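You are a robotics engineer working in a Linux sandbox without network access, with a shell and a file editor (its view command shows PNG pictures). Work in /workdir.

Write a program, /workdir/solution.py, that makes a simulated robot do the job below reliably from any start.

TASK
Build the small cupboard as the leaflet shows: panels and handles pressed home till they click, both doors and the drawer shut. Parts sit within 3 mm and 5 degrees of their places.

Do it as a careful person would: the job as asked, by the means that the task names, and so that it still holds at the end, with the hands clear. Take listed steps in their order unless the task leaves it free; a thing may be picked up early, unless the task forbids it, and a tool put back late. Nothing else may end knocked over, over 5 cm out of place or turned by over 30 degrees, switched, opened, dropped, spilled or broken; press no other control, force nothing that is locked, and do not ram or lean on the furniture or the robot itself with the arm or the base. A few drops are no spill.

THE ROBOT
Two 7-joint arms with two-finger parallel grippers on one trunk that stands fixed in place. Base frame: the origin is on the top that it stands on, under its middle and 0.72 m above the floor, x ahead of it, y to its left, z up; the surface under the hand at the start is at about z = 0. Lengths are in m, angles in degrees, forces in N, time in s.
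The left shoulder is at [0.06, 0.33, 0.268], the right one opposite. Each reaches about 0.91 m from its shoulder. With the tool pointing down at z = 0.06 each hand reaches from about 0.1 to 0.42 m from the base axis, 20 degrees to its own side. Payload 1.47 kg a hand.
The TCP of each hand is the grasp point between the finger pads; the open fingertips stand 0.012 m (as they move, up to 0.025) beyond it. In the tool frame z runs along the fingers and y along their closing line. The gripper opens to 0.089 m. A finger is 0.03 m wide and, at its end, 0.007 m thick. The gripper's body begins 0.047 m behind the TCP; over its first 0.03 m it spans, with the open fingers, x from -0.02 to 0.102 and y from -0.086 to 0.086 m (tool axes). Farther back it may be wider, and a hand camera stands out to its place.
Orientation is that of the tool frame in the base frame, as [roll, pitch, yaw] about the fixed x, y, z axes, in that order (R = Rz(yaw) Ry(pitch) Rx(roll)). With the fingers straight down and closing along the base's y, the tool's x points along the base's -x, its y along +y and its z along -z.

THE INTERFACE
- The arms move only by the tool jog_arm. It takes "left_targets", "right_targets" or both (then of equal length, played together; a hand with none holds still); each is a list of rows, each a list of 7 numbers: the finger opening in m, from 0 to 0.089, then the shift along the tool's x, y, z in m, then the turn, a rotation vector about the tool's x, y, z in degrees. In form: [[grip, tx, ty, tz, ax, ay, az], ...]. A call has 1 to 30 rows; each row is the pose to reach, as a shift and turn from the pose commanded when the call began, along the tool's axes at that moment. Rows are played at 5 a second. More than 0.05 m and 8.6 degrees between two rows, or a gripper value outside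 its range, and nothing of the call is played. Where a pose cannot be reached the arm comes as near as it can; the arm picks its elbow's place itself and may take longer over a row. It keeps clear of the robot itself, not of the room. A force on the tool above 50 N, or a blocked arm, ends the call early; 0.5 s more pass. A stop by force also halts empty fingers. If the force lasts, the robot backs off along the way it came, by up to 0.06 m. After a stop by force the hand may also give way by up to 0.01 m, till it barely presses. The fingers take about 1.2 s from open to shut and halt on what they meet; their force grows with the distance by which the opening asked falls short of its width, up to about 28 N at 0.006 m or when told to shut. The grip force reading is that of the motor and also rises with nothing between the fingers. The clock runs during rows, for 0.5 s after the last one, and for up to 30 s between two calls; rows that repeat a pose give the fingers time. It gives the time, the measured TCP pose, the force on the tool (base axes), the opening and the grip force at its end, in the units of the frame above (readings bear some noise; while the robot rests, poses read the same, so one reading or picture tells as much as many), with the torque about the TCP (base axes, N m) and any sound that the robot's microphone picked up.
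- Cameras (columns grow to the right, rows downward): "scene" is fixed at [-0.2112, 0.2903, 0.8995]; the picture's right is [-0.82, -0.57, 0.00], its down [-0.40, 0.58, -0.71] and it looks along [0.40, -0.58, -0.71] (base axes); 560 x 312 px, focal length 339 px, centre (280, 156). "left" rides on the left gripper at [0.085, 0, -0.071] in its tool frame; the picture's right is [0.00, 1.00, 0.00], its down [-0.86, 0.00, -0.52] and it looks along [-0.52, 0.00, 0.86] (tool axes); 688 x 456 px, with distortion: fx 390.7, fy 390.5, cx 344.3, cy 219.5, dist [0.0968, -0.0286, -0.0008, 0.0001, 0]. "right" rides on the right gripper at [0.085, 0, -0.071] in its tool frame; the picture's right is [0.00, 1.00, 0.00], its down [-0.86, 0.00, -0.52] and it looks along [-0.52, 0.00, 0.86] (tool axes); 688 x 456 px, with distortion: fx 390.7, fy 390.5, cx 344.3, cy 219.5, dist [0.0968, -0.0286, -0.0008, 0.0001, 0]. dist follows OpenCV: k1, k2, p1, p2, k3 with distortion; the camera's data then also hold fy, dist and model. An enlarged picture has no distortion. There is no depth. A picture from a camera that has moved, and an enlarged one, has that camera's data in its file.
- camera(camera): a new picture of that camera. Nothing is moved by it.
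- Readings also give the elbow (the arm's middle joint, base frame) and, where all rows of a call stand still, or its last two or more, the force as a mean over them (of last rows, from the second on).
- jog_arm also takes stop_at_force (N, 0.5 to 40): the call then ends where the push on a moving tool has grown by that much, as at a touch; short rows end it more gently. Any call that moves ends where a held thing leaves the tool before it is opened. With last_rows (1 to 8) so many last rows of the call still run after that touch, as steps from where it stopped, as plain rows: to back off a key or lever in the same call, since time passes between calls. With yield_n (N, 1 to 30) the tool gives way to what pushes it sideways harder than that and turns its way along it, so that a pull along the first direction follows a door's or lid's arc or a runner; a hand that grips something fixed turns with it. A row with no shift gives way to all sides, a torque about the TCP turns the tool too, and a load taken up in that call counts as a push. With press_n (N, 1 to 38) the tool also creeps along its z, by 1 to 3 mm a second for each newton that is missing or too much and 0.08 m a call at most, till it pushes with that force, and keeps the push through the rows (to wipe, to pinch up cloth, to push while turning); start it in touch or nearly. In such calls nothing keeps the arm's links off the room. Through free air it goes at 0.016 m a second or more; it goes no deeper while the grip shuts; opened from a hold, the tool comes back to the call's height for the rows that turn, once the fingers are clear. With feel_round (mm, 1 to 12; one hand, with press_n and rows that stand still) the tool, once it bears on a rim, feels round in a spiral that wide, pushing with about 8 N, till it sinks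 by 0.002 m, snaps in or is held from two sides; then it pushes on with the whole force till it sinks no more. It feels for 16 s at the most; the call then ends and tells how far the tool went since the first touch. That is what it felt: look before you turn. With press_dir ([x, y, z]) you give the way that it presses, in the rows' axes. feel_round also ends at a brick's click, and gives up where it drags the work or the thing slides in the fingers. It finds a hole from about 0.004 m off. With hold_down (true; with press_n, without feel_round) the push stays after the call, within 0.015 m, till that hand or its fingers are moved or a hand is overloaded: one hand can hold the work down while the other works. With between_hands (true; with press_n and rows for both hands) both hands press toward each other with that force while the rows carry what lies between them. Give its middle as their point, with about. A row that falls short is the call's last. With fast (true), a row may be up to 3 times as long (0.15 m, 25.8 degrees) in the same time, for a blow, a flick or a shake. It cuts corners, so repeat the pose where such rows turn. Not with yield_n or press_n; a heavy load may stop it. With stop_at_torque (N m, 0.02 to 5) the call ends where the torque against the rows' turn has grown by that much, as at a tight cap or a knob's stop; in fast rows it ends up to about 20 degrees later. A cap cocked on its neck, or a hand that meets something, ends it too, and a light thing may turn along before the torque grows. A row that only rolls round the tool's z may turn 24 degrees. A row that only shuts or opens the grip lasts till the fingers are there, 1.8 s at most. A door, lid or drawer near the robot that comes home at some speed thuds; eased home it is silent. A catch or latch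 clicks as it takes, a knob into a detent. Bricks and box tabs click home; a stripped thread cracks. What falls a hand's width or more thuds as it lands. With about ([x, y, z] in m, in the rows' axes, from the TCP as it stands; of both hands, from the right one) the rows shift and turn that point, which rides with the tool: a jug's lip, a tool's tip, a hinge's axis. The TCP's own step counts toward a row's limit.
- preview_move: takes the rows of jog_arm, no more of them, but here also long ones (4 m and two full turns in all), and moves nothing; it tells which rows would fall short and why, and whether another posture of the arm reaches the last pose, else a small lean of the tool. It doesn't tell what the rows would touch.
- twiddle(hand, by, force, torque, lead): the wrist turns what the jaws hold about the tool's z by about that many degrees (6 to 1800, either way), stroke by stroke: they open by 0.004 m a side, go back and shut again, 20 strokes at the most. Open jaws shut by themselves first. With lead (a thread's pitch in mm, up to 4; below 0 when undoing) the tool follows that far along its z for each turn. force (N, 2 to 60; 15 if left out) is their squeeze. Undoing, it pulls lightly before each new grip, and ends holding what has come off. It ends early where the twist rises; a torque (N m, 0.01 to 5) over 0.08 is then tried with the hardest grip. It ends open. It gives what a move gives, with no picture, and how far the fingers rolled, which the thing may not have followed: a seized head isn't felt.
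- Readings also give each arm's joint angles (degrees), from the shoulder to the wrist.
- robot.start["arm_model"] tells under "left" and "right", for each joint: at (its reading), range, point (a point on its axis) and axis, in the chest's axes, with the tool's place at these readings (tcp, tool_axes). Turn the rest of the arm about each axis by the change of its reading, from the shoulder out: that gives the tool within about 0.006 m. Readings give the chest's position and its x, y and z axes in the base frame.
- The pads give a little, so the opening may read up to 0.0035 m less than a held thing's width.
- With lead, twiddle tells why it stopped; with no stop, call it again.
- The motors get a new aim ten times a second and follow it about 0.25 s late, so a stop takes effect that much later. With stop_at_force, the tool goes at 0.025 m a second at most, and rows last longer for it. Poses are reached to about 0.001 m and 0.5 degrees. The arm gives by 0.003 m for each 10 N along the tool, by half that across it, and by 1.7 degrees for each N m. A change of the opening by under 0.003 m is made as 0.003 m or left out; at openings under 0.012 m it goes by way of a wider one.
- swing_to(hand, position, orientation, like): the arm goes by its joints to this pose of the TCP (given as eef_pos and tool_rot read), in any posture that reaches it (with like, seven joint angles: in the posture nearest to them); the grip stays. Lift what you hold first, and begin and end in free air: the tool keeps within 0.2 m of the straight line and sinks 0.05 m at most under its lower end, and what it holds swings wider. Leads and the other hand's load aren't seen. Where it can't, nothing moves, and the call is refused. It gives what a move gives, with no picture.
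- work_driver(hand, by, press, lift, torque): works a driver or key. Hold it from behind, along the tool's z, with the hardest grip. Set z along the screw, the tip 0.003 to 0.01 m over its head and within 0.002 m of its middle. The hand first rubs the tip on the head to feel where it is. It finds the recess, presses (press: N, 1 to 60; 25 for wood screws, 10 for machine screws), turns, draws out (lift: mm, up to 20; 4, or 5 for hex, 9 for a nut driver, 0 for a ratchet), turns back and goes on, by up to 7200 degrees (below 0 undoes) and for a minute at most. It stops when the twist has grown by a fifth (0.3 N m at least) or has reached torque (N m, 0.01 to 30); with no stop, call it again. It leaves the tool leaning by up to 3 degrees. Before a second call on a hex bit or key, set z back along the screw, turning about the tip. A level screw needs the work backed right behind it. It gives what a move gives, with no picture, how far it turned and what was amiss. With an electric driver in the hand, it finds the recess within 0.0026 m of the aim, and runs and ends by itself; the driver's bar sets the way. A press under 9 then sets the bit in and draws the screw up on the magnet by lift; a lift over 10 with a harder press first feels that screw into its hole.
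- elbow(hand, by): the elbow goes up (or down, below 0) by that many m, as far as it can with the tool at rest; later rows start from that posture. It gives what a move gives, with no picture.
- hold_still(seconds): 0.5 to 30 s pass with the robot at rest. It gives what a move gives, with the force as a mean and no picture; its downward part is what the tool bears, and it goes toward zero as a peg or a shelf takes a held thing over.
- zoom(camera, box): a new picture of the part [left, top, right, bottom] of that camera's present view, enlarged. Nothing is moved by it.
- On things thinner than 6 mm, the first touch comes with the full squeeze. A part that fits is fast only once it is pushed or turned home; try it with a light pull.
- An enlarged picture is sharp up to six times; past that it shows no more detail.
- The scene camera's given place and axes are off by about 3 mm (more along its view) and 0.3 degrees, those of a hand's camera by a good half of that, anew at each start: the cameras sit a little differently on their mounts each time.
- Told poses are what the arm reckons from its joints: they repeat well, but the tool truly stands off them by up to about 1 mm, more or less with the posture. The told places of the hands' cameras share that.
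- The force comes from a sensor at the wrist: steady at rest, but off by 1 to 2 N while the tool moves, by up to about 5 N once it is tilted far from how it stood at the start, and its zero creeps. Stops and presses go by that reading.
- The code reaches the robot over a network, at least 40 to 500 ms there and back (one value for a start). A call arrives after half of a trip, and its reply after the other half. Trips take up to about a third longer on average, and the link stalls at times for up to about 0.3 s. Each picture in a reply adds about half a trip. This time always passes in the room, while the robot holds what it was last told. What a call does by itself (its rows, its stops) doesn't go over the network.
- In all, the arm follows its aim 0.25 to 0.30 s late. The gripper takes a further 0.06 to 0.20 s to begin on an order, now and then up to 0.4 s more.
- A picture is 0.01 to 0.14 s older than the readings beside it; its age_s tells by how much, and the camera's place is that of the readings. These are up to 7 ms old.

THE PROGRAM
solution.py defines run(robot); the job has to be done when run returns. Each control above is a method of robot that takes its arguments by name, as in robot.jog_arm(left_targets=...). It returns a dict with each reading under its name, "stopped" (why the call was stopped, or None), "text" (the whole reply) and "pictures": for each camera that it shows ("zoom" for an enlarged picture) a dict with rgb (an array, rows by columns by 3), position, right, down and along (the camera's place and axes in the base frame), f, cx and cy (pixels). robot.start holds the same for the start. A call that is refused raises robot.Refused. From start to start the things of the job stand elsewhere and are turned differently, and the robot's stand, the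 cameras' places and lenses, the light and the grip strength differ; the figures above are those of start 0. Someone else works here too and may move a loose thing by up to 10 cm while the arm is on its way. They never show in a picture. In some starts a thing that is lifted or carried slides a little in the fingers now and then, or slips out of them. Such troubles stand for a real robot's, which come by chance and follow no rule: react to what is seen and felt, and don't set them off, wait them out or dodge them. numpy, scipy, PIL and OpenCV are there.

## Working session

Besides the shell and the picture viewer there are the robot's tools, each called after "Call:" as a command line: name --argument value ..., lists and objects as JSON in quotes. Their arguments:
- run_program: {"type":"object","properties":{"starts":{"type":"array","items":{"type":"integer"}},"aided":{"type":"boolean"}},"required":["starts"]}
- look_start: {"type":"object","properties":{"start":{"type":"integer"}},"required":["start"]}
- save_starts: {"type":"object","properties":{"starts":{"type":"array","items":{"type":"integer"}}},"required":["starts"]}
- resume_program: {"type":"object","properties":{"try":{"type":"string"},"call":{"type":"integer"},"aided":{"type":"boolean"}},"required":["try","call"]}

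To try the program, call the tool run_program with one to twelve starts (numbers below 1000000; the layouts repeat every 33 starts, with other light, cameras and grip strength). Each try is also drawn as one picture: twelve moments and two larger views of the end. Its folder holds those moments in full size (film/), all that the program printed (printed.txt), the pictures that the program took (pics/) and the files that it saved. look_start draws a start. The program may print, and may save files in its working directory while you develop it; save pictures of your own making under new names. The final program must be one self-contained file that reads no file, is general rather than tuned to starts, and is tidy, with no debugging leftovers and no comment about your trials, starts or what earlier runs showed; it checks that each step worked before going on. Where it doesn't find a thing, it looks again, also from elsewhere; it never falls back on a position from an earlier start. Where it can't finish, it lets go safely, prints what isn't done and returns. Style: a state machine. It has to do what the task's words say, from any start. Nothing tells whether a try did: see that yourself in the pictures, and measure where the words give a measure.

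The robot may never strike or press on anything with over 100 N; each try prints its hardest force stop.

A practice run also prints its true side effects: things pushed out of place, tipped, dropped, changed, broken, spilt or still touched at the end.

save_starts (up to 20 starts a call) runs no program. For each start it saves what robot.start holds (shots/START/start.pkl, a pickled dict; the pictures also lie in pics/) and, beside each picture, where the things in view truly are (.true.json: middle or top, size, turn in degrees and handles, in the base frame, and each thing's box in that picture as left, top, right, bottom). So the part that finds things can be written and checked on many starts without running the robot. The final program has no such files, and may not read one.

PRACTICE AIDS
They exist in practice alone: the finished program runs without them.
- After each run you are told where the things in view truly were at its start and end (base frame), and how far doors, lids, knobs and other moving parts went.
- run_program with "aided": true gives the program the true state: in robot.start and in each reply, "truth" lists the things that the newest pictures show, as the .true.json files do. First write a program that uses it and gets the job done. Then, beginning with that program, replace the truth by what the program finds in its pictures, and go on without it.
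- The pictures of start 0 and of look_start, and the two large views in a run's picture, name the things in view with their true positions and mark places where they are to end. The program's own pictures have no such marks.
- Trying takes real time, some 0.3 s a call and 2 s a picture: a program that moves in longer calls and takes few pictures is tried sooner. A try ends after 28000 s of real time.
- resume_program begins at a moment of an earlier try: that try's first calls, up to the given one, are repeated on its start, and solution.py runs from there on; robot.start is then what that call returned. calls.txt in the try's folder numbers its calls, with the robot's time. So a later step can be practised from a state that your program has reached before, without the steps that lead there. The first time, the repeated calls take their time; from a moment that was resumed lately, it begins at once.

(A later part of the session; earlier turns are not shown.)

```bash
cd /workdir && cat src/06_world.py src/07_sight.py
```

```text
# ---------------------------------------------------------------- the room, and moving about in it

MAST = solids_of(rod((0, 0, -50), (0, 0, 20), 45),
                 *[rod((-20 * k, 0, 100 * k), (-20 * k - 35, 0, 100 * k + 175), 28) for k in range(7)])
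TABLE = solids_of(box(2000, 2000, (-500, 0)))
OPEN = 0.04


@dataclass(eq=False)
class Thing:
    """Something on the table. `pocket` is its frame in the insert while it stands there."""
    kind: Kind
    pose: np.ndarray
    pocket: np.ndarray = None
    lost: bool = False
    seen_by: Arm = None

    @property
    def solids(self):
        return moved(self.kind.shape.solids, self.pose)

    @property
    def corners(self):
        return apply(self.pose, self.kind.shape.corners)

    @property
    def middle(self):
        return apply(self.pose, self.kind.shape.middle)

    def surroundings(self, margin):
        return self.corners + margin * unit(self.corners - self.middle)


@dataclass
class Load:
    """A thing in the hand; `seat` is its frame in the tool's, `origin` where it was taken from."""
    thing: Thing
    grasp: Grasp
    seat: np.ndarray
    origin: np.ndarray


def looking(target, distance, azimuth, tilt=31.15):
    """The tool's pose for a camera that looks at the target from the given side."""
    camera = frame(target) @ turn("z", azimuth) @ turn("y", tilt) @ shift(z=distance)
    return camera @ turn("x", 180) @ turn("z", 90) @ inverse(CAMERA)


def around(arm, azimuth, distance):
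    """A point on the table, by its bearing and distance from an arm's base."""
    return apply(flat(*arm.shoulder[:2], azimuth), (distance, 0, 0))


class World:
    """The arms and the things around them. Plans and makes moves that touch nothing."""

    def __init__(self, robot):
        self.arms = self.left, self.right = Arm(robot, "left"), Arm(robot, "right")
        self.things = []
        self.fixed = TABLE
        self.floor = 0.27
        self.random = np.random.default_rng(0)
        self.parked = {}
        for arm, azimuth in zip(self.arms, (150, -150)):
            aside = frame(around(arm, azimuth, 0.38) + 0.3 * UP) @ turn("z", azimuth + 180) @ DOWN
            self.parked[arm] = arm.postures(aside)[0]

    def other(self, arm):
        return self.left if arm is self.right else self.right

    def standing(self, without=()):
        return [thing for thing in self.things if thing not in without and not any(a.holds(thing) for a in self.arms)]

    def obstacles(self, arm, without=(), planning=False):
        """All that an arm has to avoid. For planning, the other arm counts as parked unless it presents its load."""
        other = self.other(arm)
        joints = self.parked[other] if planning and not other.presenting else other.joints
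        hand = moved(other.hand(), other.frames(joints)[7])
        robot = grown(np.vstack([MAST, other.links(joints), hand[:HAND_SIZE]]), SELF_GAP)
        load = [] if any(map(other.holds, without)) else [hand[HAND_SIZE:]]
        return np.vstack([self.fixed, robot, *load, *[thing.solids for thing in self.standing(without)]])

    def view(self, arm, points=None):
        """A picture from where the hand is: of these points, or of all that its camera sees."""
        other = self.other(arm)
        fingers = np.vstack([moved(finger_solids(each.width), each.pose) for each in (arm, other)])
        bodies = np.vstack([MAST, arm.links(arm.joints)[:3], other.links(other.joints), moved(PALM, other.pose)])
        if points is not None:
            rays = np.linspace((arm.pose @ CAMERA)[:3, 3], (points[:, None] + points) / 2, 16).reshape(-1, 3)
            bodies = bodies[distances(rays, bodies).min(0) < 0.015]
        return View(arm.picture(points), arm.lens, fingers, bodies)

    def follow(self, arm, poses, hand, obstacles, like=None, caution=1.0):
        """Joint angles that take the arm through these poses in one posture with its links clear, or None."""
        choices = cache(lambda k: arm.postures(poses[k]))
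        for first in choices(0)[:12] if like is None else nearest(choices(0), like, 60)[:6]:
            chain = [first]
            while len(chain) < len(poses) and len(following := nearest(choices(len(chain)), chain[-1], 45)):
                chain.append(following[0])
            if len(chain) == len(poses) and arm.fits(np.array(chain), hand, obstacles, caution):
                return chain
        return None

    def way_out(self, arm, pose, joints, obstacles):
        """Poses that lead from a pose up, and away from a shoulder, till the hand is in the open; and the
        posture there."""
        hand, poses = arm.hand(), [pose]
        away = min([(pose[:3, 3] - each.shoulder) * [1, 1, 0] for each in self.arms], key=np.linalg.norm)
        for _ in range(14):
            solids = moved(hand, poses[-1])
            low, room = lowest(solids) < self.floor, clearance(solids, obstacles, OPEN + MM)
            if not low and room > OPEN and arm.fits(joints, hand, obstacles, 2):
                break
            ways = (UP, unit(away)) if low or np.linalg.norm(away) > 0.25 else (unit(away), UP)
            for following in (frame(0.025 * way) @ poses[-1] for way in ways):
                if (clearance(moved(hand, following), obstacles) > min(room - MM, 3 * MM)
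                        and (chain := self.follow(arm, [following], hand, obstacles, joints, 0.7))):
                    poses, joints = poses + [following], chain[0]
                    break
            else:
                break
        return poses, joints

    def route(self, arm, end, obstacles):
        """Postures through which the arm can swing to the given one. Except close to the two ends, the
        hand stays above all low things and well away from the others."""
        hand, start = arm.hand(), arm.joints
        ends = arm.frames(np.array([start, end]))[7]
        lows = [lowest(moved(hand, pose)) for pose in ends]
        caution = next((c for c in (1.6, 1.2, 0.8) if arm.fits(np.array([start, end]), hand, obstacles, c + 0.2)), 0.3)

        def free(a, b):
            joints = np.linspace(a, b, int(np.max(np.abs(b - a) / [3, 3, 3, 3, 5, 5, 10])) + 2)[1:]
            tools = arm.frames(joints)[7]
            away = np.linalg.norm(tools[:, None, :3, 3] - ends[:, :3, 3], axis=2)
            solids = grown(moved(hand, tools), np.repeat(np.minimum(0.3 * away.min(1), 0.8 * OPEN), len(hand)))
            tools[:, 2, 3] -= np.minimum(self.floor, np.min(lows + 0.4 * away, 1)) - 0.015
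            return (lowest(moved(hand, tools)) > 0 and clearance(solids, obstacles, MM) > 0
                    and arm.fits(joints, hand, obstacles, caution))

        trees = [[start]], [[end]]
        tips = [tree[0] for tree in trees]
        for attempt in range(300):
            if len(tips) == 2 and free(tips[0][-1], tips[1][-1]):
                stops, way = tips[0] + tips[1][::-1], [start]
                while len(stops) > 1:
                    stops = stops[next((k for k in range(len(stops) - 1, 1, -1) if free(stops[0], stops[k])), 1):]
                    way.append(stops[0])
                return way
            detour = self.random.normal([0, -1, 0, 0, 0, 0, 0], [1, 0.7, 0.7, 1, 1, 1, 1]) * min(8 + attempt, 45)
            if attempt < 120:       # these detours keep the tool's tilt
                detour[2], detour[4], detour[5] = 0, 0, -detour[1] - detour[3]
            target = np.clip(start + self.random.uniform() * (end - start) + detour, *arm.limits)
            tips = []
            for tree in trees:
                branch = min(tree, key=lambda branch: np.abs(branch[-1] - target).sum())
                steps = (branch[-1] + share * (target - branch[-1]) for share in (1, 0.5, 0.2))
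                if (step := next((step for step in steps if free(branch[-1], step)), None)) is not None:
                    tree.append(branch + [step])
                    tips.append(tree[-1])
        raise Trouble(f"the {arm.side} arm finds no free way")

    def travel(self, arm, goal, like=None, alone=True):
        """Takes the hand to the goal: straight if that is near and free, else up, over and down."""
        if alone and not self.other(arm).presenting:
            self.park(self.other(arm))
        obstacles, hand = self.obstacles(arm), arm.hand()
        distance, angle = gap(arm.aim, goal)
        if distance < 0.16 and angle < 35 and (like is None or np.abs(like - arm.joints).max() < 45):
            way = line(arm.aim, goal)
            if clearance(moved(hand, way), obstacles) > 0.004 and self.follow(arm, way, hand, obstacles, arm.joints):
                return arm.slide(goal)
        if not (chain := (self.follow(arm, [goal], hand, obstacles, like)
                          or self.follow(arm, [goal], hand, obstacles, like, 0.5))):
            raise Trouble(f"the {arm.side} arm cannot get there")
        coming, end = self.way_out(arm, goal, chain[0], obstacles)
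        if leaving := self.way_out(arm, arm.aim, arm.joints, obstacles)[0][1:]:
            arm.trace(leaving)
        for _ in range(3):
            if (all(arm.swing(joints, coming[-1] if joints is end else None)
                    for joints in self.route(arm, end, obstacles)[1:])
                    or arm.aim is coming[-1] and self.follow(arm, coming[::-1], hand, obstacles, arm.joints, 0.5)):
                return arm.trace(coming[-2::-1]) if len(coming) > 1 else None
        raise Trouble(f"the {arm.side} arm does not take the planned posture")

    def spread(self, arm, opening):
        """Sets the empty fingers, after backing out of a spot that is too tight for that."""
        obstacles = self.obstacles(arm)
        if abs(opening - arm.opening) > MM and clearance(moved(hand_solids(opening), arm.aim), obstacles) < 0.012:
            arm.trace(self.way_out(arm, arm.aim, arm.joints, obstacles)[0])
        arm.grip(opening)

    def park(self, arm):
        """Puts an arm aside, if need be after the other one."""
        if np.abs(arm.joints - self.parked[arm]).max() > 20:
            for mover in (arm, self.other(arm), arm):
                with suppress(Trouble):
                    self.travel(mover, mover.frames(self.parked[mover])[7], self.parked[mover], alone=False)
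                    if mover is arm:
                        return
            raise Trouble(f"the {arm.side} arm cannot get out of the way")


# ---------------------------------------------------------------- finding things

BOARDS = (PLINTH, SHELF, TOP)
ROUGH = (6, 3, 2)
CELL = 10 * MM
SEEN = 0.62
ALL_SIDES = (20, 110, 200, 290)
FRONT = (290, 250, 320, 220)
FROM_ABOVE = ((31.15, 0), (12, 0), (45, 0.02), (45, 0.12))
FROM_ASIDE = ((55, 0.03), (55, 0.12), (45, 0.04), (45, 0.14), (35, 0.1))
IN_POCKET = (0.2, 0.15, 0, 0.5, 0, 0.15)
IN_HAND = (0.7, 0.1, 1.0, 0, 1.3, 0)
SWINGING = solids_of(box(89, (-100, -47), (23, 198), "dark"))       # where doors and drawer may stand ajar


def square(centre, half):
    return centre[:2] + half * np.array(list(product(BOTH, BOTH)))


class Sight(World):
    """Finds the things with the hand cameras and keeps track of them."""

    def __init__(self, robot):
        super().__init__(robot)
        self.table = self.bare = self.insert = self.cupboard = None

    # ---- the first look over the table

    def overview(self, height=0.6, offset=0):
        """Pictures of the whole table within reach, from above. A camera's first one shows its shut fingers,
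        whose black sets the colour balance."""
        views = []
        for arm, azimuths in ((self.left, (-40, 5)), (self.right, (50, 5, -40, -85))):
            for azimuth in np.add(azimuths, offset):
                with suppress(Trouble):
                    self.spread(arm, 0 if arm.lens.balance is None else WIDE)
                    self.travel(arm, looking(around(arm, azimuth, 0.375), height, azimuth, -3))
                    views.append(self.view(arm))
        if not views:
            raise Trouble("the table cannot be looked over")
        return views

    def map_room(self, views):
        """Finds the table's outline, its bare wood and the leaflet."""
        grid = ground((-0.3, -1.1), (1.1, 0.9), CELL / 2)
        wood = cv2.morphologyEx(np.uint8(evidence(views, "wood", grid) > 0.5), cv2.MORPH_OPEN, np.ones((7, 7)))
        hull = ConvexHull(grid[wood > 0][:, :2])
        self.table = hull.points[hull.vertices]
        inland = np.max(np.insert(grid[..., :2], 2, 1, axis=2) @ hull.equations.T, 2) < -0.04
        self.bare = grid[::2, ::2], wood[::2, ::2]
        white = np.uint8((evidence(views, "grey", grid) > 0) & inland)
        found = [(0.3, None)]
        for contour in cv2.findContours(white, cv2.RETR_EXTERNAL, cv2.CHAIN_APPROX_SIMPLE)[0]:
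            ring = np.array([grid[i, j] for j, i in cv2.approxPolyDP(cv2.convexHull(contour), 3, True)[:, 0]])
            for a, b in zip(ring, np.roll(ring, -1, 0)):
                if np.linalg.norm(b - a) > 0.3 and np.cross(b - a, a)[2] > 0:
                    guess = flat(*(a + b)[:2] / 2, np.degrees(np.arctan2(*(b - a)[1::-1]))) @ LEAFLET_REST
                    found.append(fit(LEAFLET.shape, guess, views, MAST, reaches=(24, 12, 6, 4))[::-1])
        leaflet = max(found, key=by_merit)[1]
        wall = self.table[:, 0].max() / MM + 30
        self.fixed = np.vstack([TABLE, solids_of(box((wall, wall + 500), 2000, (0, 2000)))])
        if leaflet is not None:
            self.things.append(Thing(LEAFLET, leaflet))
            back = leaflet @ shift(z=0.282) @ turn("x", 40)
            self.fixed = np.vstack([self.fixed, moved(solids_of(box(210, (0, 3), (-282, 0))), back)])
            self.floor = 0.15

    def candidates(self, kinds, views, region, without=(), count=3, rests=None, reaches=ROUGH):
        """The likeliest things of these kinds in a region of the table, the best first, each with its merit."""
        others, found = self.blockers(*without), []
        doubt = 0.03 if all(view.lens.calibrated for view in views) else 0.2
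        for kind in kinds:
            guesses = [guess for rest in rests or kind.rests()
                       for guess in search(kind.shape, rest, views, region, others, count)]
            for score, guess in sorted(guesses, key=by_merit, reverse=True)[:2 * count]:
                if score > 0.3:
                    pose, share = fit(kind.shape, guess, views, others, (1, 1, doubt, 0, 0, 1), reaches=reaches)
                    merit = (score + share + agreement(kind.shape, pose, views, others, 0.6)) / 3
                    found.append((merit, Thing(kind, shift(z=(guess - pose)[2, 3]) @ pose)))
        return sorted(found, key=by_merit, reverse=True)

    def count(self, kind):
        return sum(thing.kind is kind for thing in self.things)

    def vacant(self, thing):
        return all(clearance(thing.solids, other.solids) > -3 * MM for other in self.standing([thing]))

    def survey(self, attempt):
        """Looks the table over, and tells the names of the parts that are still missing."""
        views = self.overview(0.6 - 0.04 * attempt, 12 * attempt * (-1) ** attempt)
        if not self.count(LEAFLET):
            self.map_room(views)
        upright = [np.eye(4)]
        if self.insert is None:
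            for merit, rack in self.candidates([FULL_RACK], views, self.table, (), 2, upright)[:1]:
                if merit > 0.5:
                    self.insert = Thing(INSERT, rack.pose)
                    self.things += [self.insert] + [Thing(kind, rack.pose @ pocket, pocket) for kind, pocket in POCKETS]
        for kind, number in ((DRAWER, 1), (HANDLE, 1), (CLIP, 2)):
            if self.count(kind) < number:
                rests = None if attempt or kind is HANDLE else upright
                for merit, thing in self.candidates([kind], views, self.table, (), 4 * number, rests):
                    if merit > 0.48 and self.count(kind) < number and self.vacant(thing):
                        self.things.append(thing)
        boards = []
        for merit, board in self.candidates([PLAIN_BOARD], views, self.table, (), 10, upright):
            if merit > 0.45 and self.vacant(board):
                self.things.append(board)
                boards.append(board)
        for board in boards:
            if not all(map(self.count, BOARDS)):
                with suppress(Trouble):
                    self.recognise(board)
        self.things = [thing for thing in self.things if thing.kind is not PLAIN_BOARD]
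        self.cupboard = next((thing for thing in self.things if thing.kind is PLINTH), None)
        grid, bare = self.bare
        for thing in self.things:
            if thing.kind.grasps and thing.pocket is None:
                bare[distances(grid.reshape(-1, 3), thing.solids).min(1).reshape(bare.shape) < 0.03] = 1
        wanted = [*RACKED, *BOARDS, DRAWER, HANDLE, CLIP, CLIP]
        return sorted({kind.name for kind in wanted if self.count(kind) < wanted.count(kind)})

    def recognise(self, board):
        """Looks at a board from one side after the other, until it is plain which it is and how it lies."""
        views = []
        for vantage in self.vantages(board)[:3]:
            views.append(self.look(*vantage, board.surroundings(0.035)))
            found = self.candidates(BOARDS, views, square(board.middle, 0.03), [board], 2, [np.eye(4)], (5, 2.5, 1.2))
            if not found or found[0][0] < 0.5:
                return
            merit, best = found[0]
            rivals = [m for m, rival in found if rival.kind is not best.kind or gap(rival.pose, best.pose)[1] > 20]
            if merit > max(0.85 - 0.05 * len(views), 0.06 + max(rivals, default=0)) and not self.count(best.kind):
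                board.kind, board.pose = best.kind, best.pose
                return

    # ---- close looks

    def vantages(self, thing, arms=None, distance=None, sides=ALL_SIDES):
        """Arms and poses for a close look at a thing from these sides, the easiest first."""
        corners = thing.corners
        target, slants = np.r_[thing.middle[:2], max(corners[:, 2].max() - 0.03, 0.01)], FROM_ABOVE
        if sides is FRONT and target[2] > 0.15:
            target, slants = thing.middle, FROM_ASIDE
        distance = distance or np.clip(0.14 + 0.8 * np.ptp(corners[:, :2], axis=0).max(), 0.2, 0.31)
        found = []
        for arm, side in product(arms or self.arms, sides):
            obstacles, hand = self.obstacles(arm, planning=True), arm.hand() if arm.load else hand_solids(WIDE)
            for tilt, farther in slants:
                pose = looking(target, distance + farther, yaw_of(thing.pose) + side, tilt)
                chain = clearance(moved(hand, pose), obstacles) > 0.02 and self.follow(arm, [pose], hand, obstacles)
                if chain:
                    effort = np.abs(chain[0] - arm.joints).max() / 200 + strain(chain[0]) + (tilt != slants[0][0])
                    found.append((effort + (abs(side % 180 - 90) > 45), arm, pose, chain[0]))
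                    break
        return [entry[1:] for entry in sorted(found, key=by_merit)]

    def go_looking(self, arm, pose, joints):
        if not arm.load:
            self.spread(arm, WIDE)
        self.travel(arm, pose, joints)

    def look(self, arm, pose, joints, points=None):
        self.go_looking(arm, pose, joints)
        return self.view(arm, points)

    def circle(self, vantages, points=None, count=3):
        """Pictures from several of these vantages, all by the arm that has the most of them."""
        arms, views = [arm for arm, _, _ in vantages], []
        best = max(arms, key=lambda arm: min(arms.count(arm), count), default=None)
        for vantage in sorted([v for v in vantages if v[0] is best][:count], key=lambda vantage: vantage[2][6]):
            with suppress(Trouble):
                views.append(self.look(*vantage, points))
        return best, views

    def blockers(self, *without):
        """The solids that may hide things: of the other things, and of fingers that hold something."""
        fingers = [moved(finger_solids(arm.width)[:4], arm.pose) for arm in self.arms if arm.load]
        return np.vstack([MAST, *fingers, *[thing.solids for thing in self.things if thing not in without]])

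    def whole(self, thing):
        """A thing's shape, the insert's with what stands in it, and the solids of all else."""
        if thing is not self.insert:
            return thing.kind.shape, self.blockers(thing)
        racked = [other for other in self.standing() if other.pocket is not None]
        members = [(other.kind, other.pocket) for other in racked if not other.lost]
        return joined([(INSERT, np.eye(4))] + members, 6), self.blockers(thing, *racked)

    def note(self, thing, pose, arm=None):
        """Takes a new pose for a thing, and for what stands in its pockets."""
        for other in self.things:
            if thing is self.insert and other.pocket is not None:
                other.pose = pose @ inverse(thing.pose) @ other.pose
        thing.pose, thing.seen_by, thing.lost = pose, arm, False

    def calibrate(self, arm):
        """Finds how the camera sits on its mount, from pictures of one board from all sides."""
        options = [(self.vantages(thing, [arm]), thing) for thing in self.standing()
                   if thing is self.cupboard or thing.kind in BOARDS]
        vantages, thing = max(options, key=lambda option: (min(len(option[0]), 3), option[1] is self.cupboard))
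        views = self.circle(vantages, thing.corners, 4)[1]
        if len(views) > 1:
            shape, others = self.whole(thing)
            pose, share = fit(shape, thing.pose, views, others, reaches=(8, 5, 3, 2, 1, 0.6), calibrate=True)
            if share < 0.6:
                arm.lens.mount[:] = 0
                self.find(thing)
                raise Trouble(f"the {thing.kind.name} was not where it had been")
            self.note(thing, pose, arm if thing is self.cupboard else None)
        arm.lens.calibrated = True

    def observe(self, thing, arm, enough=SEEN):
        """Fits a thing to a new picture from where the hand is. Gives the picture if it matches well enough."""
        handed = self.other(arm).holds(thing)
        view = self.view(arm, thing.surroundings(0.035 if handed else 0.003 if thing.seen_by else 0.015))
        shape, others = self.whole(thing)
        if handed:
            merit, pose = locate(shape, thing.pose, [view], others, IN_HAND, self.other(arm).pose @ mm(z=15))
        elif thing.pocket is None:
            merit, pose = locate(shape, thing.pose, [view], others)
            if merit < SEEN and thing is self.cupboard:
                merit, pose = locate(shape, thing.pose, [view], np.vstack([others, moved(SWINGING, thing.pose)]))
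        else:
            upright = self.insert.pose @ thing.pocket
            merit, pose = locate(shape, upright, [view], others, IN_POCKET, upright)
        if merit > SEEN:
            self.note(thing, pose, arm)
        return view if merit > enough else None

    def inspect(self, thing, vantages):
        """Measures where a thing stands from one of the first vantages, and gives the picture."""
        for arm, pose, joints in vantages[:3]:
            self.go_looking(arm, pose, joints)
            if view := self.observe(thing, arm):
                return view
        thing.lost = True
        raise Trouble(f"the {thing.kind.name} is not where it was")

    # ---- things that were moved or dropped

    def find(self, thing):
        """Searches for a thing that is not where it was: close by first, then over the whole table."""
        last, bulky = thing.pose, thing in (self.cupboard, self.insert)
        thing.pocket = thing.seen_by = None
        shape, others = self.whole(thing)
        while not bulky and clearance(moved(shape.solids, last), np.vstack([TABLE, others])) > MM:
            last = mm(z=-2) @ last
        for attempt in range(4):
            if attempt < 2:
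                spot = Thing(PLAIN_BOARD, flat(*last[:2, 3], 45 * attempt))
                views = self.circle(self.vantages(spot, distance=0.45 + 0.1 * attempt))[1]
                guesses = views and [pinpoint(shape, last, 0.25 + 0.15 * attempt, views, others, bulky)]
            else:
                views = self.overview(0.68 - 0.04 * attempt, 12 * (attempt - 2))
                found = self.candidates([thing.kind], views, self.table, [thing], 3, [np.eye(4)] if bulky else None)
                guesses = [(merit, guess.pose) for merit, guess in found[:3]]
            if any(merit > 0.4 and self.confirm(thing, pose, bulky) for merit, pose in guesses):
                return
            self.note(thing, last)
            thing.lost = True
        raise Impasse(f"the {thing.kind.name} is not to be found")

    def confirm(self, thing, guess, upright):
        """Looks closely from several sides at where a thing seems to be, and tells whether it is there."""
        self.note(thing, guess)
        arm, views = self.circle(self.vantages(thing), thing.surroundings(0.03))
        if not views:
            return False
        kind, (shape, others) = thing.kind, self.whole(thing)
        merit, pose = pinpoint(shape, guess, 0.06, views, others, upright)
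        thing.pocket = self.pocket_at(kind, pose)
        if thing.pocket is None and not upright:
            leaning = merit - 0.2 / len(views), pose
            merit, pose = max(leaning, lying(kind, apply(pose, shape.middle), views, others), key=by_merit)
        self.note(thing, pose, arm)
        for twin in self.standing([thing]):
            if twin.kind is kind and merit > SEEN and np.linalg.norm(twin.middle - thing.middle) < 15 * MM:
                self.note(twin, pose)
                return False
        return merit > SEEN - (0.15 if upright else 0.05)

    def pocket_at(self, kind, pose):
        """The frame of the pocket in which a part stands at this pose, or None."""
        return next((pocket for pocket in pockets_for(kind)
                     if np.all(np.less(gap(self.insert.pose @ pocket, pose), (6 * MM, 15)))), None)
```

```bash
cd /workdir && cat src/04_parts.py src/08_plan.py
```

```text
# ---------------------------------------------------------------- the parts

MAKESHIFT = 3       # grasps from this cost on serve only to pick up what lies badly


@dataclass(eq=False)
class Grasp:
    """Where the tool stands on a part, and the part's width between the fingers."""
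    tool: np.ndarray
    width: float
    opening: float
    cost: float


def grasps(point, down, closing, width, bite, tilts=(0,), cost=0.0, room=24):
    """Grasps at a point of a part (mm). The fingers come along `down`, tilted about their closing
    line and `room` wider than the part, and their tips pass the point by `bite`."""
    upright = frame(np.array(point) * MM, np.array([np.cross(closing, down), closing, down]).T)
    width *= MM
    result = []
    for flip, tilt in product((0, 180), tilts):
        slope = np.tan(np.radians(tilt))
        aside = np.clip(bite * (1 / slope - slope) / 2, -8, 8) if tilt else 0
        corner = shift(15.5 * MM * np.sign(tilt), 0, -fingertips(width))
        tool = upright @ turn("z", flip) @ shift(-aside * MM, 0, bite * MM) @ turn("y", tilt) @ corner
        result.append(Grasp(tool, width, min(width + room * MM, WIDE), cost + abs(tilt) / 25))
    return result


def tipping(closing, width, ways, limits):
    """Grasps in which the fingers stay within two limits (mm) along two ways, so that a small part can be
    taken as it lies on the one side and be put down on the other."""
    ways, result = np.array(ways), []
    for shares in ((1, 0.7), (0.7, 1)):
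        down = unit(shares @ ways)
        point = np.linalg.pinv(ways) @ (limits - 16 * np.abs(ways @ np.cross(closing, down)))
        result += grasps(point, down, closing, width, 0, cost=MAKESHIFT, room=16)
    return result


class Kind:
    """A kind of thing: its shape, its grasps, and the turns that leave it the same."""

    def __init__(self, name, shape, holds=(), twins=()):
        self.name, self.shape, self.twins = name, shape, [np.eye(4), *twins]
        self.grasps = [g for g in holds if clearance(moved(hand_solids(g.opening), g.tool), shape.solids) > 0]

    def rests(self, margin=0.15):
        """The ways in which it can lie on the table, with this margin against toppling."""
        solids = self.shape.solids
        centre = np.average(solids[:, :3], 0, np.prod(solids[:, 12:15] + solids[:, 15:16], 1))
        points, result = self.shape.extent, []
        for *normal, offset in ConvexHull(points).equations:
            rest = shift(z=-offset) @ frame(rotation=Rotation.align_vectors([-UP], [normal])[0].as_matrix())
            placed, middle = apply(rest, points), apply(rest, centre)
            sides = ConvexHull(placed[placed[:, 2] < 0.7 * MM, :2], qhull_options="QJ").equations
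            steady = -np.max(sides @ [*middle[:2], 1]) > margin * middle[2]
            if steady and all(rest[2, :3] @ (other @ twin)[2, :3] < 0.985 for other in result for twin in self.twins):
                result.append(rest)
        return result

    def laid(self, rest, point, yaw):
        """The pose in which it rests with its middle over a point."""
        return flat(*point[:2], yaw) @ frame(-apply(rest, self.shape.middle) * [1, 1, 0]) @ rest


@cache
def spare_grasps(kind):
    """Grasps all around a part's main piece, for when it lies so badly that none of its own fits."""
    solids, result = kind.shape.solids, []
    middle, axes, half = solids[0, :3] / MM, solids[0, 3:12].reshape(3, 3), (solids[0, 12:15] + solids[0, 15]) / MM
    for (i, j, k), s, bite in product(permutations(range(3)), BOTH, (9, 18)):
        for along in between(-half[k], half[k], 14) if half[i] < 30 else ():
            result += grasps(middle - s * half[j] * axes[j] + along * axes[k], s * axes[j], axes[i], 2 * half[i],
                             bite, (*LEANS, -65, 65), MAKESHIFT + 18 / bite, 12)
    return [g for g in result if clearance(moved(hand_solids(g.width + 2 * MM), g.tool), solids) > 0
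            and clearance(moved(hand_solids(g.opening), g.tool), solids) > 0]


X, Y, Z = np.eye(3)
BOTH = (-1, 1)
LEANS = (0, -25, 25, -45, 45)
HALF_TURN = [turn("z", 180)]


def slots(back, side):
    return ([hole(s * back, 52, 22, 8.3, 2.85) for s in BOTH]
            + [hole(s * 82, t * side, 22, 2.85, 8.3) for s in BOTH for t in BOTH])


def by_faces(half):
    """Grasps on a panel's faces, over its lower edge or the lower part of a side edge."""
    edges = (((0, 0, 0), Z), ((half, 0, 16), -X), ((-half, 0, 16), X))
    return [g for point, down in edges for g in grasps(point, down, Y, 10, 20, LEANS, cost=MAKESHIFT, room=16)]


def by_edges(thickness):
    """Grasps on a board's faces, over each of its edges."""
    return [g for s in BOTH for x, y, down in ((90, 0, -X), (55, 60, -Y), (-55, 60, -Y))
            for g in grasps((x * s, y * s, thickness / 2), down * s, Z, thickness, 20, LEANS[:3], cost=MAKESHIFT, room=16)]


def panel(name, half, height, tabs):
    shape = Shape(box(half, 5, (0, height)), box(15, 2.5, (height - 1, height + 8)),
                  *[box((s * tabs - 8, s * tabs + 8), 2.5, (-8, 1)) for s in BOTH])
    holds = grasps((0, 0, height), -Z, Y, 10, 34, LEANS[:3])
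    holds += [g for s in BOTH for g in grasps((28 * s, 0, height), -Z, Y, 10, 30, LEANS, cost=0.8, room=16)]
    for s in BOTH:
        holds += grasps((0, 0, height + 17.5), s * Y, X, 30, 3.5, cost=MAKESHIFT, room=14)
        holds += [g for t in BOTH for g in grasps((tabs * t, 0, -17.5), s * Y, X, 16, 3.5, cost=MAKESHIFT, room=14)]
    return Kind(name, shape, holds + by_faces(half), HALF_TURN)


def door(name, s):
    """A door whose hinge is towards s times x."""
    shape = Shape(box((-42 * s, 37 * s), 5, (0, 93.4)), box((-42 * s, -35.7 * s), 5, (92, 99.4)),
                  box((1.2 * s, 37 * s), 5, (92, 99.4)), rod((37 * s, 0, 0.5), (37 * s, 0, 99.4), 5),
                  rod((37 * s, 0, -7), (37 * s, 0, 106.5), 2.85),
                  box((-36.5 * s, 30.7 * s), (-5.3, -4), (7.3, 76.8), "pink", 0.2), pitch=3)
    holds = grasps((0, 0, 99.4), -Z, Y, 10, 36, LEANS[:3])
    holds += [g for t in BOTH for g in grasps((22 * t, 0, 99.4), -Z, Y, 10, 34, LEANS[3:], cost=0.8, room=16)]
    for t in BOTH:
        holds += [g for z in (22, 72) for g in grasps((0, 0, z), t * Y, X, 84, 3.7, LEANS[:3], cost=MAKESHIFT)]
        holds += grasps((-38.85 * s, 0, 111), t * Y, X, 6.3, 3.5, cost=MAKESHIFT, room=14)
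    return Kind(name, shape, holds + by_faces(42))


def yellow(*arguments):
    return box(*arguments, "yellow", 0.5)


PLINTH = Kind("plinth", Shape(box(90, 60, (0, 22)), box(16, (-47.5, -43.5), (21, 27)), *slots(56, 28),
                              *[hole(s * 80, -53, 22, 3.3, 3.3) for s in BOTH]),
              grasps((0, -45.5, 25), -Z, Y, 4, 2, LEANS[:3]))
SHELF = Kind("shelf", Shape(box(90, 60, (0, 22)), box(6, (-33, 40), (21, 30)), *slots(36, 17)),
             grasps((0, 0, 26), -Z, X, 12, 3, LEANS[:3]) + by_edges(22))
TOP = Kind("top", Shape(box(90, 60, (0, 14)), box(50, 11, (13, 24)), yellow(86, (-60.7, -59), (4, 10)),
                        *[rod((s * 40, 0, 20), (s * 40, 0, 32), 3.8) for s in BOTH]),
           grasps((0, 0, 19), -Z, Y, 22, 4, LEANS[:3]) + by_edges(14))
PLAIN_BOARD = Kind("board", Shape(box(90, 60, (0, 20))), (), HALF_TURN)
TALL_BACK = panel("tall back", 87, 100, 56)
TALL_SIDE = panel("tall side", 45.5, 100, 28)
LOW_BACK = panel("low back", 87, 55, 36)
LOW_SIDE = panel("low side", 45.5, 55, 17)
LEFT_DOOR, RIGHT_DOOR = door("left door", -1), door("right door", 1)
CLIP = Kind("door handle",
            Shape(yellow(18, 8.1, (13, 18)), *[yellow(18, (5.4 * s, 8.1 * s), (0, 14)) for s in BOTH],
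                  yellow(15, (-23, -19), (0, 5.3)), *[yellow((11 * s, 15 * s), (-22, -7), (0, 5.3)) for s in BOTH],
                  pitch=2),
            grasps((0, 0, 12), -Z, Y, 16.2, 5, LEANS)
            + [g for down in (-Z, Z, Y) for g in grasps((0, 0, 9), down, X, 36, 6, LEANS, cost=1)]
            + [g for s in BOTH for z, closing, width in ((22.5, Y, 16.2), (9, Z, 18))
               for g in grasps((0, 0, z), s * X, closing, width, 0, cost=MAKESHIFT, room=16)]
            + [g for s in BOTH for g in tipping(Y, 16.2, (-Z, s * X), (-6.5, 16.5))]
            + [g for s in BOTH for g in tipping(X, 36, (Y, s * Z), (6.8, 9 * s + 7.7))]
            + tipping(X, 36, (Z, (0, -0.65, 0.76)), (16.7, 17.5)))
HANDLE = Kind("carrying handle",
              Shape(rod((-31, 0, 34.2), (31, 0, 34.2), 5.9, "yellow"),
                    *[rod((40 * s, 0, 0), (40 * s, 0, 13.3), 8.9, "yellow") for s in BOTH],
                    *[rod((40 * s, 0, 6), (40 * s, 0, 27), 5.9, "yellow") for s in BOTH],
                    *[rod((40 * s, 0, 27), (32 * s, 0, 34.5), 5.9, "yellow") for s in BOTH], pitch=2),
              grasps((0, 0, 34.2), -Z, Y, 12, 9, LEANS[:3])
              + [g for s in BOTH for _, down, closing in [turn("x", 7.2 * s)[:3, :3].T]
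                 for g in grasps((0, 0, 34.2), s * down, closing, 12, 4.8, LEANS[:3], room=16)],
              HALF_TURN)
DRAWER = Kind("drawer",
              Shape(box(87, (0, 8), (0, 54.3)), box(76, (7, 104.5), (0, 12), bevel=2),
                    box(75, (102, 104.5), (0, 52)), *[box((73.5 * s, 76 * s), (7, 103.5), (0, 52)) for s in BOTH],
                    yellow(25.5, (-19.5, -14), (25, 30.5)),
                    *[yellow((20 * s, 25.5 * s), (-18, 1), (25, 30.5)) for s in BOTH]),
              grasps((0, 4, 43), -Z, Y, 8, 10.5, LEANS[:3], room=16)
              + [g for s in BOTH for g in grasps((74.75 * s, 70, 43), -Z, X, 2.5, 10.5, LEANS, MAKESHIFT, room=16)]
              + [g for down in (-Z, Z, Y) for g in grasps((0, -17, 28), down, X, 51, 6, LEANS, cost=MAKESHIFT)])
LEAFLET = Kind("leaflet", Shape(box(210, (0, 3), (0, 282), "paper"), pitch=12))
LEAFLET_REST = turn("x", -20)

POCKETS = [(TALL_BACK, 0, 110), (TALL_SIDE, -62, 55), (TALL_SIDE, 62, 55), (LEFT_DOOR, -62, 0),
           (RIGHT_DOOR, 62, 0), (LOW_BACK, 0, -55), (LOW_SIDE, -62, -110), (LOW_SIDE, 62, -110)]
POCKETS = [(kind, mm(x, y, 16)) for kind, x, y in POCKETS]
RACKED = [kind for kind, _ in POCKETS]
DOORS = (LEFT_DOOR, RIGHT_DOOR)
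INSERT = Kind("insert", Shape(box(122.8, 128.6, (0, 8), "grey"), *[
    piece.moved(shift(*pocket[:2, 3])) for kind, pocket in POCKETS for half in [kind.shape.bounds[1, 0] / MM]
    for piece in (box(half + 6.5, 12, (7, 26.4), "grey"), hole(0, 0, 26.4, half + 1.3, 6.4, "grey"))], pitch=8))


def pockets_for(kind):
    """All the frames in the insert in which a part can stand. The long pockets have a pad where a low
    side has its tabs."""
    length = kind.shape.bounds[1, 0] - MM if kind in RACKED else np.inf
    return [pocket @ twin for own, pocket in POCKETS for twin in (np.eye(4), *HALF_TURN)
            if length < own.shape.bounds[1, 0] and not (kind is LOW_SIDE and own in (TALL_BACK, LOW_BACK))]


def joined(members, pitch=4.0):
    """One shape of several (kind, frame) pairs."""
    return Shape(*[piece.moved(T) for kind, T in members for piece in kind.shape.pieces], pitch=pitch)


FULL_RACK = Kind("rack", joined([(INSERT, np.eye(4))] + POCKETS, pitch=6))


# ---------------------------------------------------------------- the leaflet's steps, and which hand takes what

@dataclass(eq=False)
class Step:
    """One part's step. Shifts are from its seat, in the cupboard's axes."""
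    kind: Kind
    seat: np.ndarray                                    # its frame in the cupboard
    way: tuple                                          # the shifts through which it comes
    ledge: np.ndarray                                   # a shift at which it would rest beside its seat
    spots: tuple                                        # its points (mm) on which fingertips can press it home
    push: float = 0.0                                   # how hard it is pushed in the hand, if it clicks
    short: np.ndarray = field(default_factory=shift)    # the shift at which the hand leaves it
    pokes: int = 0


def steps_of_leaflet():
    def lowered(x, y, high=45, ledge=8):
        return (mm(x, y, high), mm(x, y, ledge + 6), mm(z=ledge + 6)), mm(x, y, ledge)

    def panels(back, side, z, top):
        return [Step(back, mm(0, 52, z), *lowered(7, 0), [(0, 0, top + 8)], 32),
                *[Step(side, mm(82 * s, 0, z) @ turn("z", 90), *lowered(0, -7, top + 40), [(0, 0, top + 8)], 32)
                  for s in BOTH]]

    return [*panels(TALL_BACK, TALL_SIDE, 22, 100),
            *[Step(kind, mm(43 * s, -53, 22), *lowered(7 * s, -4, 140), [(-25 * s, -5, 45), (-25 * s, -23, 78)])
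              for kind, s in zip(DOORS, BOTH)],
            *[Step(CLIP, mm(25.75 * s, -53, 102.4), *lowered(24 * s, 7, 50, 19), [(0, 0, 18)], 32) for s in BOTH],
            Step(SHELF, mm(z=122), *lowered(0, 7), [(0, 30, 30), (-75, 0, 22), (75, 0, 22)], 42),
            *panels(LOW_BACK, LOW_SIDE, 144, 55),
            Step(TOP, mm(z=199), *lowered(0, 7), [(0, 45, 14), (-72, 0, 14), (72, 0, 14)], 42),
            Step(HANDLE, mm(z=223), *lowered(7, 0), [(0, 0, 40), (-30, 0, 40), (30, 0, 40)], 25),
            Step(DRAWER, mm(0, -57.5, 144), (mm(0, -125, 25), mm(0, -117, 1.5)), None,
                 [(0, 0, 44), (0, -19.5, 22)], short=mm(y=-37.5))]


@dataclass
class Move:
    """One carry: of what, by which arm and grasp, from which posture to which, and to where. `then` is the
    carry by the other hand, if that takes the thing over in the air."""
    thing: Thing
    arm: Arm
    grasp: Grasp
    taking: np.ndarray
    putting: np.ndarray
    goal: np.ndarray
    cost: float
    final: bool = False
    then: "Move" = None


LOW = (mm(z=8),)
TURNS = (0, -20, 20, -45, 45, -90, 90)
BACKING = np.array([mm(z=-back) for back in (0, 50, 100)])


@cache
def compatible(*pair):
    """Whether two hands have room for these grasps on a part at the same time."""
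    return clearance(*[moved(hand_solids(grasp.opening), grasp.tool @ BACKING) for grasp in pair]) > SELF_GAP + 4 * MM


class Planner(Sight):
    """Chooses arms and grasps, and places to set a part down where it has to be taken anew."""

    def __init__(self, robot):
        super().__init__(robot)
        self.failures = Counter()
        self.meeting = cache(self.meeting)

    def holds(self, thing, pose, way=(mm(z=60),), exact=False, among=None):
        """The arms and grasps that can take or leave a thing at a pose, each with its cost and posture."""
        result, usable = {}, [grasp for grasp in among or thing.kind.grasps if not exact or grasp.cost < MAKESHIFT]
        for arm in self.arms:
            obstacles = self.obstacles(arm, [thing], planning=True)
            if pose is not thing.pose and clearance(moved(thing.kind.shape.solids, way[0] @ pose), obstacles) < 5 * MM:
                continue
            for grasp in usable:
                tool, hand = pose @ grasp.tool, hand_solids(grasp.opening)
                poses = [tool, tool @ mm(z=-25), tool @ mm(z=-50), *[T @ tool for T in way[::-1]]]
                solids = moved(hand, poses)
                if lowest(solids) > 0.5 * MM and clearance(solids, obstacles) > 0.5 * MM:
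                    loaded = np.vstack([hand, moved(thing.kind.shape.solids, inverse(grasp.tool))])
                    chain = self.follow(arm, [tool, *poses[2:]], loaded, obstacles)
                    if chain:
                        result[arm, grasp] = (grasp.cost + max(map(strain, chain)), chain[0])
        return result

    def clearings(self, thing):
        """Points of bare table with room for a part: one handy for each arm, and one for both."""
        grid, bare = self.bare
        radius = np.linalg.norm(np.ptp(thing.kind.shape.bounds, axis=0)) / 2
        room = cv2.distanceTransform(np.pad(bare[1:-1, 1:-1], 1), cv2.DIST_L2, 5) * CELL
        spots, room = grid[room > radius], room[room > radius]
        room = np.minimum(room, distances(spots, self.blockers(thing)).min(1) - 0.01)
        spots, room = spots[room > radius], room[room > radius]
        reaches = [np.linalg.norm(spots[:, :2] - arm.shoulder[:2], axis=1) for arm in self.arms]
        costs = (*[abs(reach - 0.38) for reach in reaches], 2 * np.maximum(*reaches))
        return spots[list({np.argmin(cost - 2 * np.minimum(room, 0.12)) for cost in costs if len(cost)})]

    def layovers(self, thing):
        """Poses in which a part can be left for a while: in a free pocket, on the cupboard or on bare table."""
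        taken = [other.pocket for other in self.standing([thing]) if other.pocket is not None]
        poses = [self.insert.pose @ pocket for pocket in pockets_for(thing.kind)
                 if all(gap(pocket, other)[0] > MM for other in taken)]
        if thing.kind is HANDLE and self.cupboard.kind.shape.bounds[1, 2] > 0.2:
            poses += [self.cupboard.pose @ turn("z", yaw) @ mm(0, 74 if yaw % 180 else 44, 213) @ twin
                      for yaw in (0, 90, 180, 270) for twin in HANDLE.twins]
        return poses + [thing.kind.laid(rest @ twin, spot, yaw) for spot, rest, twin, yaw in product(
            self.clearings(thing), thing.kind.rests(), thing.kind.twins, range(0, 360, 45))]

    def seats(self, thing, step):
        """The ways of holding a part at its seat, for each of the turns that leave it the same."""
        axes = frame(rotation=self.cupboard.pose[:3, :3])
        way = [axes @ T @ inverse(axes @ step.short) for T in step.way]
        poses = [self.cupboard.pose @ step.short @ step.seat @ twin for twin in thing.kind.twins]
        return [(pose, self.holds(thing, pose, way, exact=True)) for pose in poses]

    def meeting(self, thing, giver, given, taken):
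        """A pose in the air in which a thing can pass from one grasp to the other, with both postures; or None."""
        arms = giver, self.other(giver)
        ways, hands = zip(*[(grasp.tool @ BACKING, hand_solids(grasp.opening)) for grasp in (given, taken)])
        across = unit((ways[1][2] - ways[0][2])[:3, 3]) * np.sign(arms[1].shoulder[1])
        aligned = frame(rotation=Rotation.align_vectors([Y], [across])[0].as_matrix())
        turns = [turn("z", yaw) @ turn("y", roll) @ aligned for yaw in (0, -35, 35) for roll in range(0, 360, 45)]
        turns.sort(key=lambda T: (T @ (given.tool + taken.tool))[2, 2])
        obstacles = [self.obstacles(arm, [thing], planning=True) for arm in arms]
        for T, place in product(turns[:15], ((0.36, 0, 0.3), (0.32, 0, 0.42))):
            pose = frame(place) @ T @ frame(-(given.tool + taken.tool)[:3, 3] / 2)
            chains = [clearance(moved(np.vstack([hand, moved(thing.kind.shape.solids, inverse(way[0]))]), pose @ way),
                                near) > 0.025 and self.follow(arm, pose @ way, hand, near)
                      for arm, hand, way, near in zip(arms, hands, ways, obstacles)]
            if all(chain and strain(chain[0]) < 1.5 for chain in chains):
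                return pose, chains[0][0], chains[1][0]
        return None

    def cheapest(self, thing, holds, targets):
        """The easiest carry from a set of holds to one of the (pose, holds) targets, by one hand if that can
        be done and else by both; or None."""
        pairs = [(cost + more + 0.2 * (last[0] is not self.cupboard.seen_by) + 5 * (first != last)
                  + 0.5 * sum(self.failures[thing, arm, grasp] for arm, grasp in {first, last}),
                  first, last, taking, putting, goal)
                 for first, (cost, taking) in holds.items() for goal, there in targets
                 for last, (more, putting) in there.items()
                 if first == last or first[0] is not last[0] and compatible(first[1], last[1])]
        for cost, first, last, taking, putting, goal in sorted(pairs, key=by_merit)[:100]:
            if first == last:
                return Move(thing, *first, taking, putting, goal, cost)
            if meeting := self.meeting(thing, *first, last[1]):
                pose, giving, receiving = meeting
                return Move(thing, *first, taking, giving, pose, cost, then=Move(thing, *last, receiving, putting, goal, 0))
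        return None

    def plan(self, thing, step):
        """The next carry that brings a part towards its seat, or None."""
        self.meeting.cache_clear()
        here, targets, stations, offers = self.holds(thing, thing.pose), self.seats(thing, step), [], []
        blocked = not here and clearance(thing.solids, self.cupboard.solids, 0.2) < 0.1
        if move := self.make_way(thing, step, np.inf if blocked else least(targets)):
            return move
        for hops in range(4 if here else 0):
            if move := self.cheapest(thing, here, targets):
                (move.then or move).final = hops == 0
                offers.append(move)
            if offers and (hops or not move.then):
                return min(offers, key=lambda offer: offer.cost)
            stations = stations or [(pose, self.holds(thing, pose, exact=self.pocket_at(thing.kind, pose) is not None))
                                    for pose in self.layovers(thing)]
            targets = [(pose, {key: (cost + move.cost + 2, joints) for key, (cost, joints) in holds.items()})
                       for pose, holds in stations if (move := self.cheapest(thing, holds, targets))]
        return None

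    def cramped(self, step):
        """A cost for the cupboard, or the drawer's run, being so near a shoulder that this would sweep over it."""
        run = solids_of(box(90, (-180 if step.kind is DRAWER else -60, 60), (0, 20)))
        axes = np.array([around(arm, 0, 0) for arm in self.arms])
        return 30 * max(0, 0.165 - distances(axes, moved(run, self.cupboard.pose)).min())

    def make_way(self, thing, step, effort):
        """The smallest move of the cupboard after which the work on it is easy, or at least possible; or None."""
        cupboard, start, effort = self.cupboard, self.cupboard.pose, effort + self.cramped(step)
        if effort < 1.5 or effort < np.inf and step.kind in (RIGHT_DOOR, CLIP, SHELF):
            return None
        obstacles, shifts = self.obstacles(self.left, [cupboard], planning=True), np.arange(-4, 5) * 0.025
        goals = [shift(x, y) @ start @ turn("z", yaw) for x, y, yaw in product(shifts, shifts, TURNS) if x or y or yaw]
        goals.sort(key=lambda goal: np.dot(gap(goal, start), (25, 1 / 30))
                   - 60 * clearance(moved(PLAIN_BOARD.shape.solids, goal), self.blockers(cupboard), 0.05))
        best, tries = (max(1.0, effort - 1), None), 60
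        for goal in goals if self.holds(cupboard, start, LOW) else ():
            cupboard.pose = goal
            way = np.array([mm(z=10) @ T for T in line(start, goal, 0.01)])
            if (self.cramped(step) + 0.2 > best[0] or clearance(moved(cupboard.kind.shape.solids, way), obstacles) < 5 * MM
                    or not self.holds(thing, thing.pose)):
                continue
            bother, tries = least(self.seats(thing, step)) + self.cramped(step), tries - 1
            if bother < best[0]:
                along, there = self.holds(cupboard, start, way[::-2] @ inverse(start)), self.holds(cupboard, goal, LOW)
                best = (bother, move) if (move := self.cheapest(cupboard, along, [(goal, there)])) else best
            if best[0] < 1 or (tries < 0 and best[0] < np.inf):
                break
        cupboard.pose = start
        return best[1]


def least(targets):
    """The lowest cost among (pose, holds) pairs."""
    return min((cost for _, holds in targets for cost, _ in holds.values()), default=np.inf)


def assembly(steps):
    """The cupboard after these steps. It can be lifted by the parts that are snapped into it."""
    holds = [replace(grasp, tool=step.seat @ grasp.tool) for step in steps if step.push and step.kind is not CLIP
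             for grasp in step.kind.grasps if grasp.tool[2, 2] < -0.8]
    return Kind("cupboard", joined([(PLINTH, np.eye(4))] + [(step.kind, step.seat) for step in steps]), holds)
```

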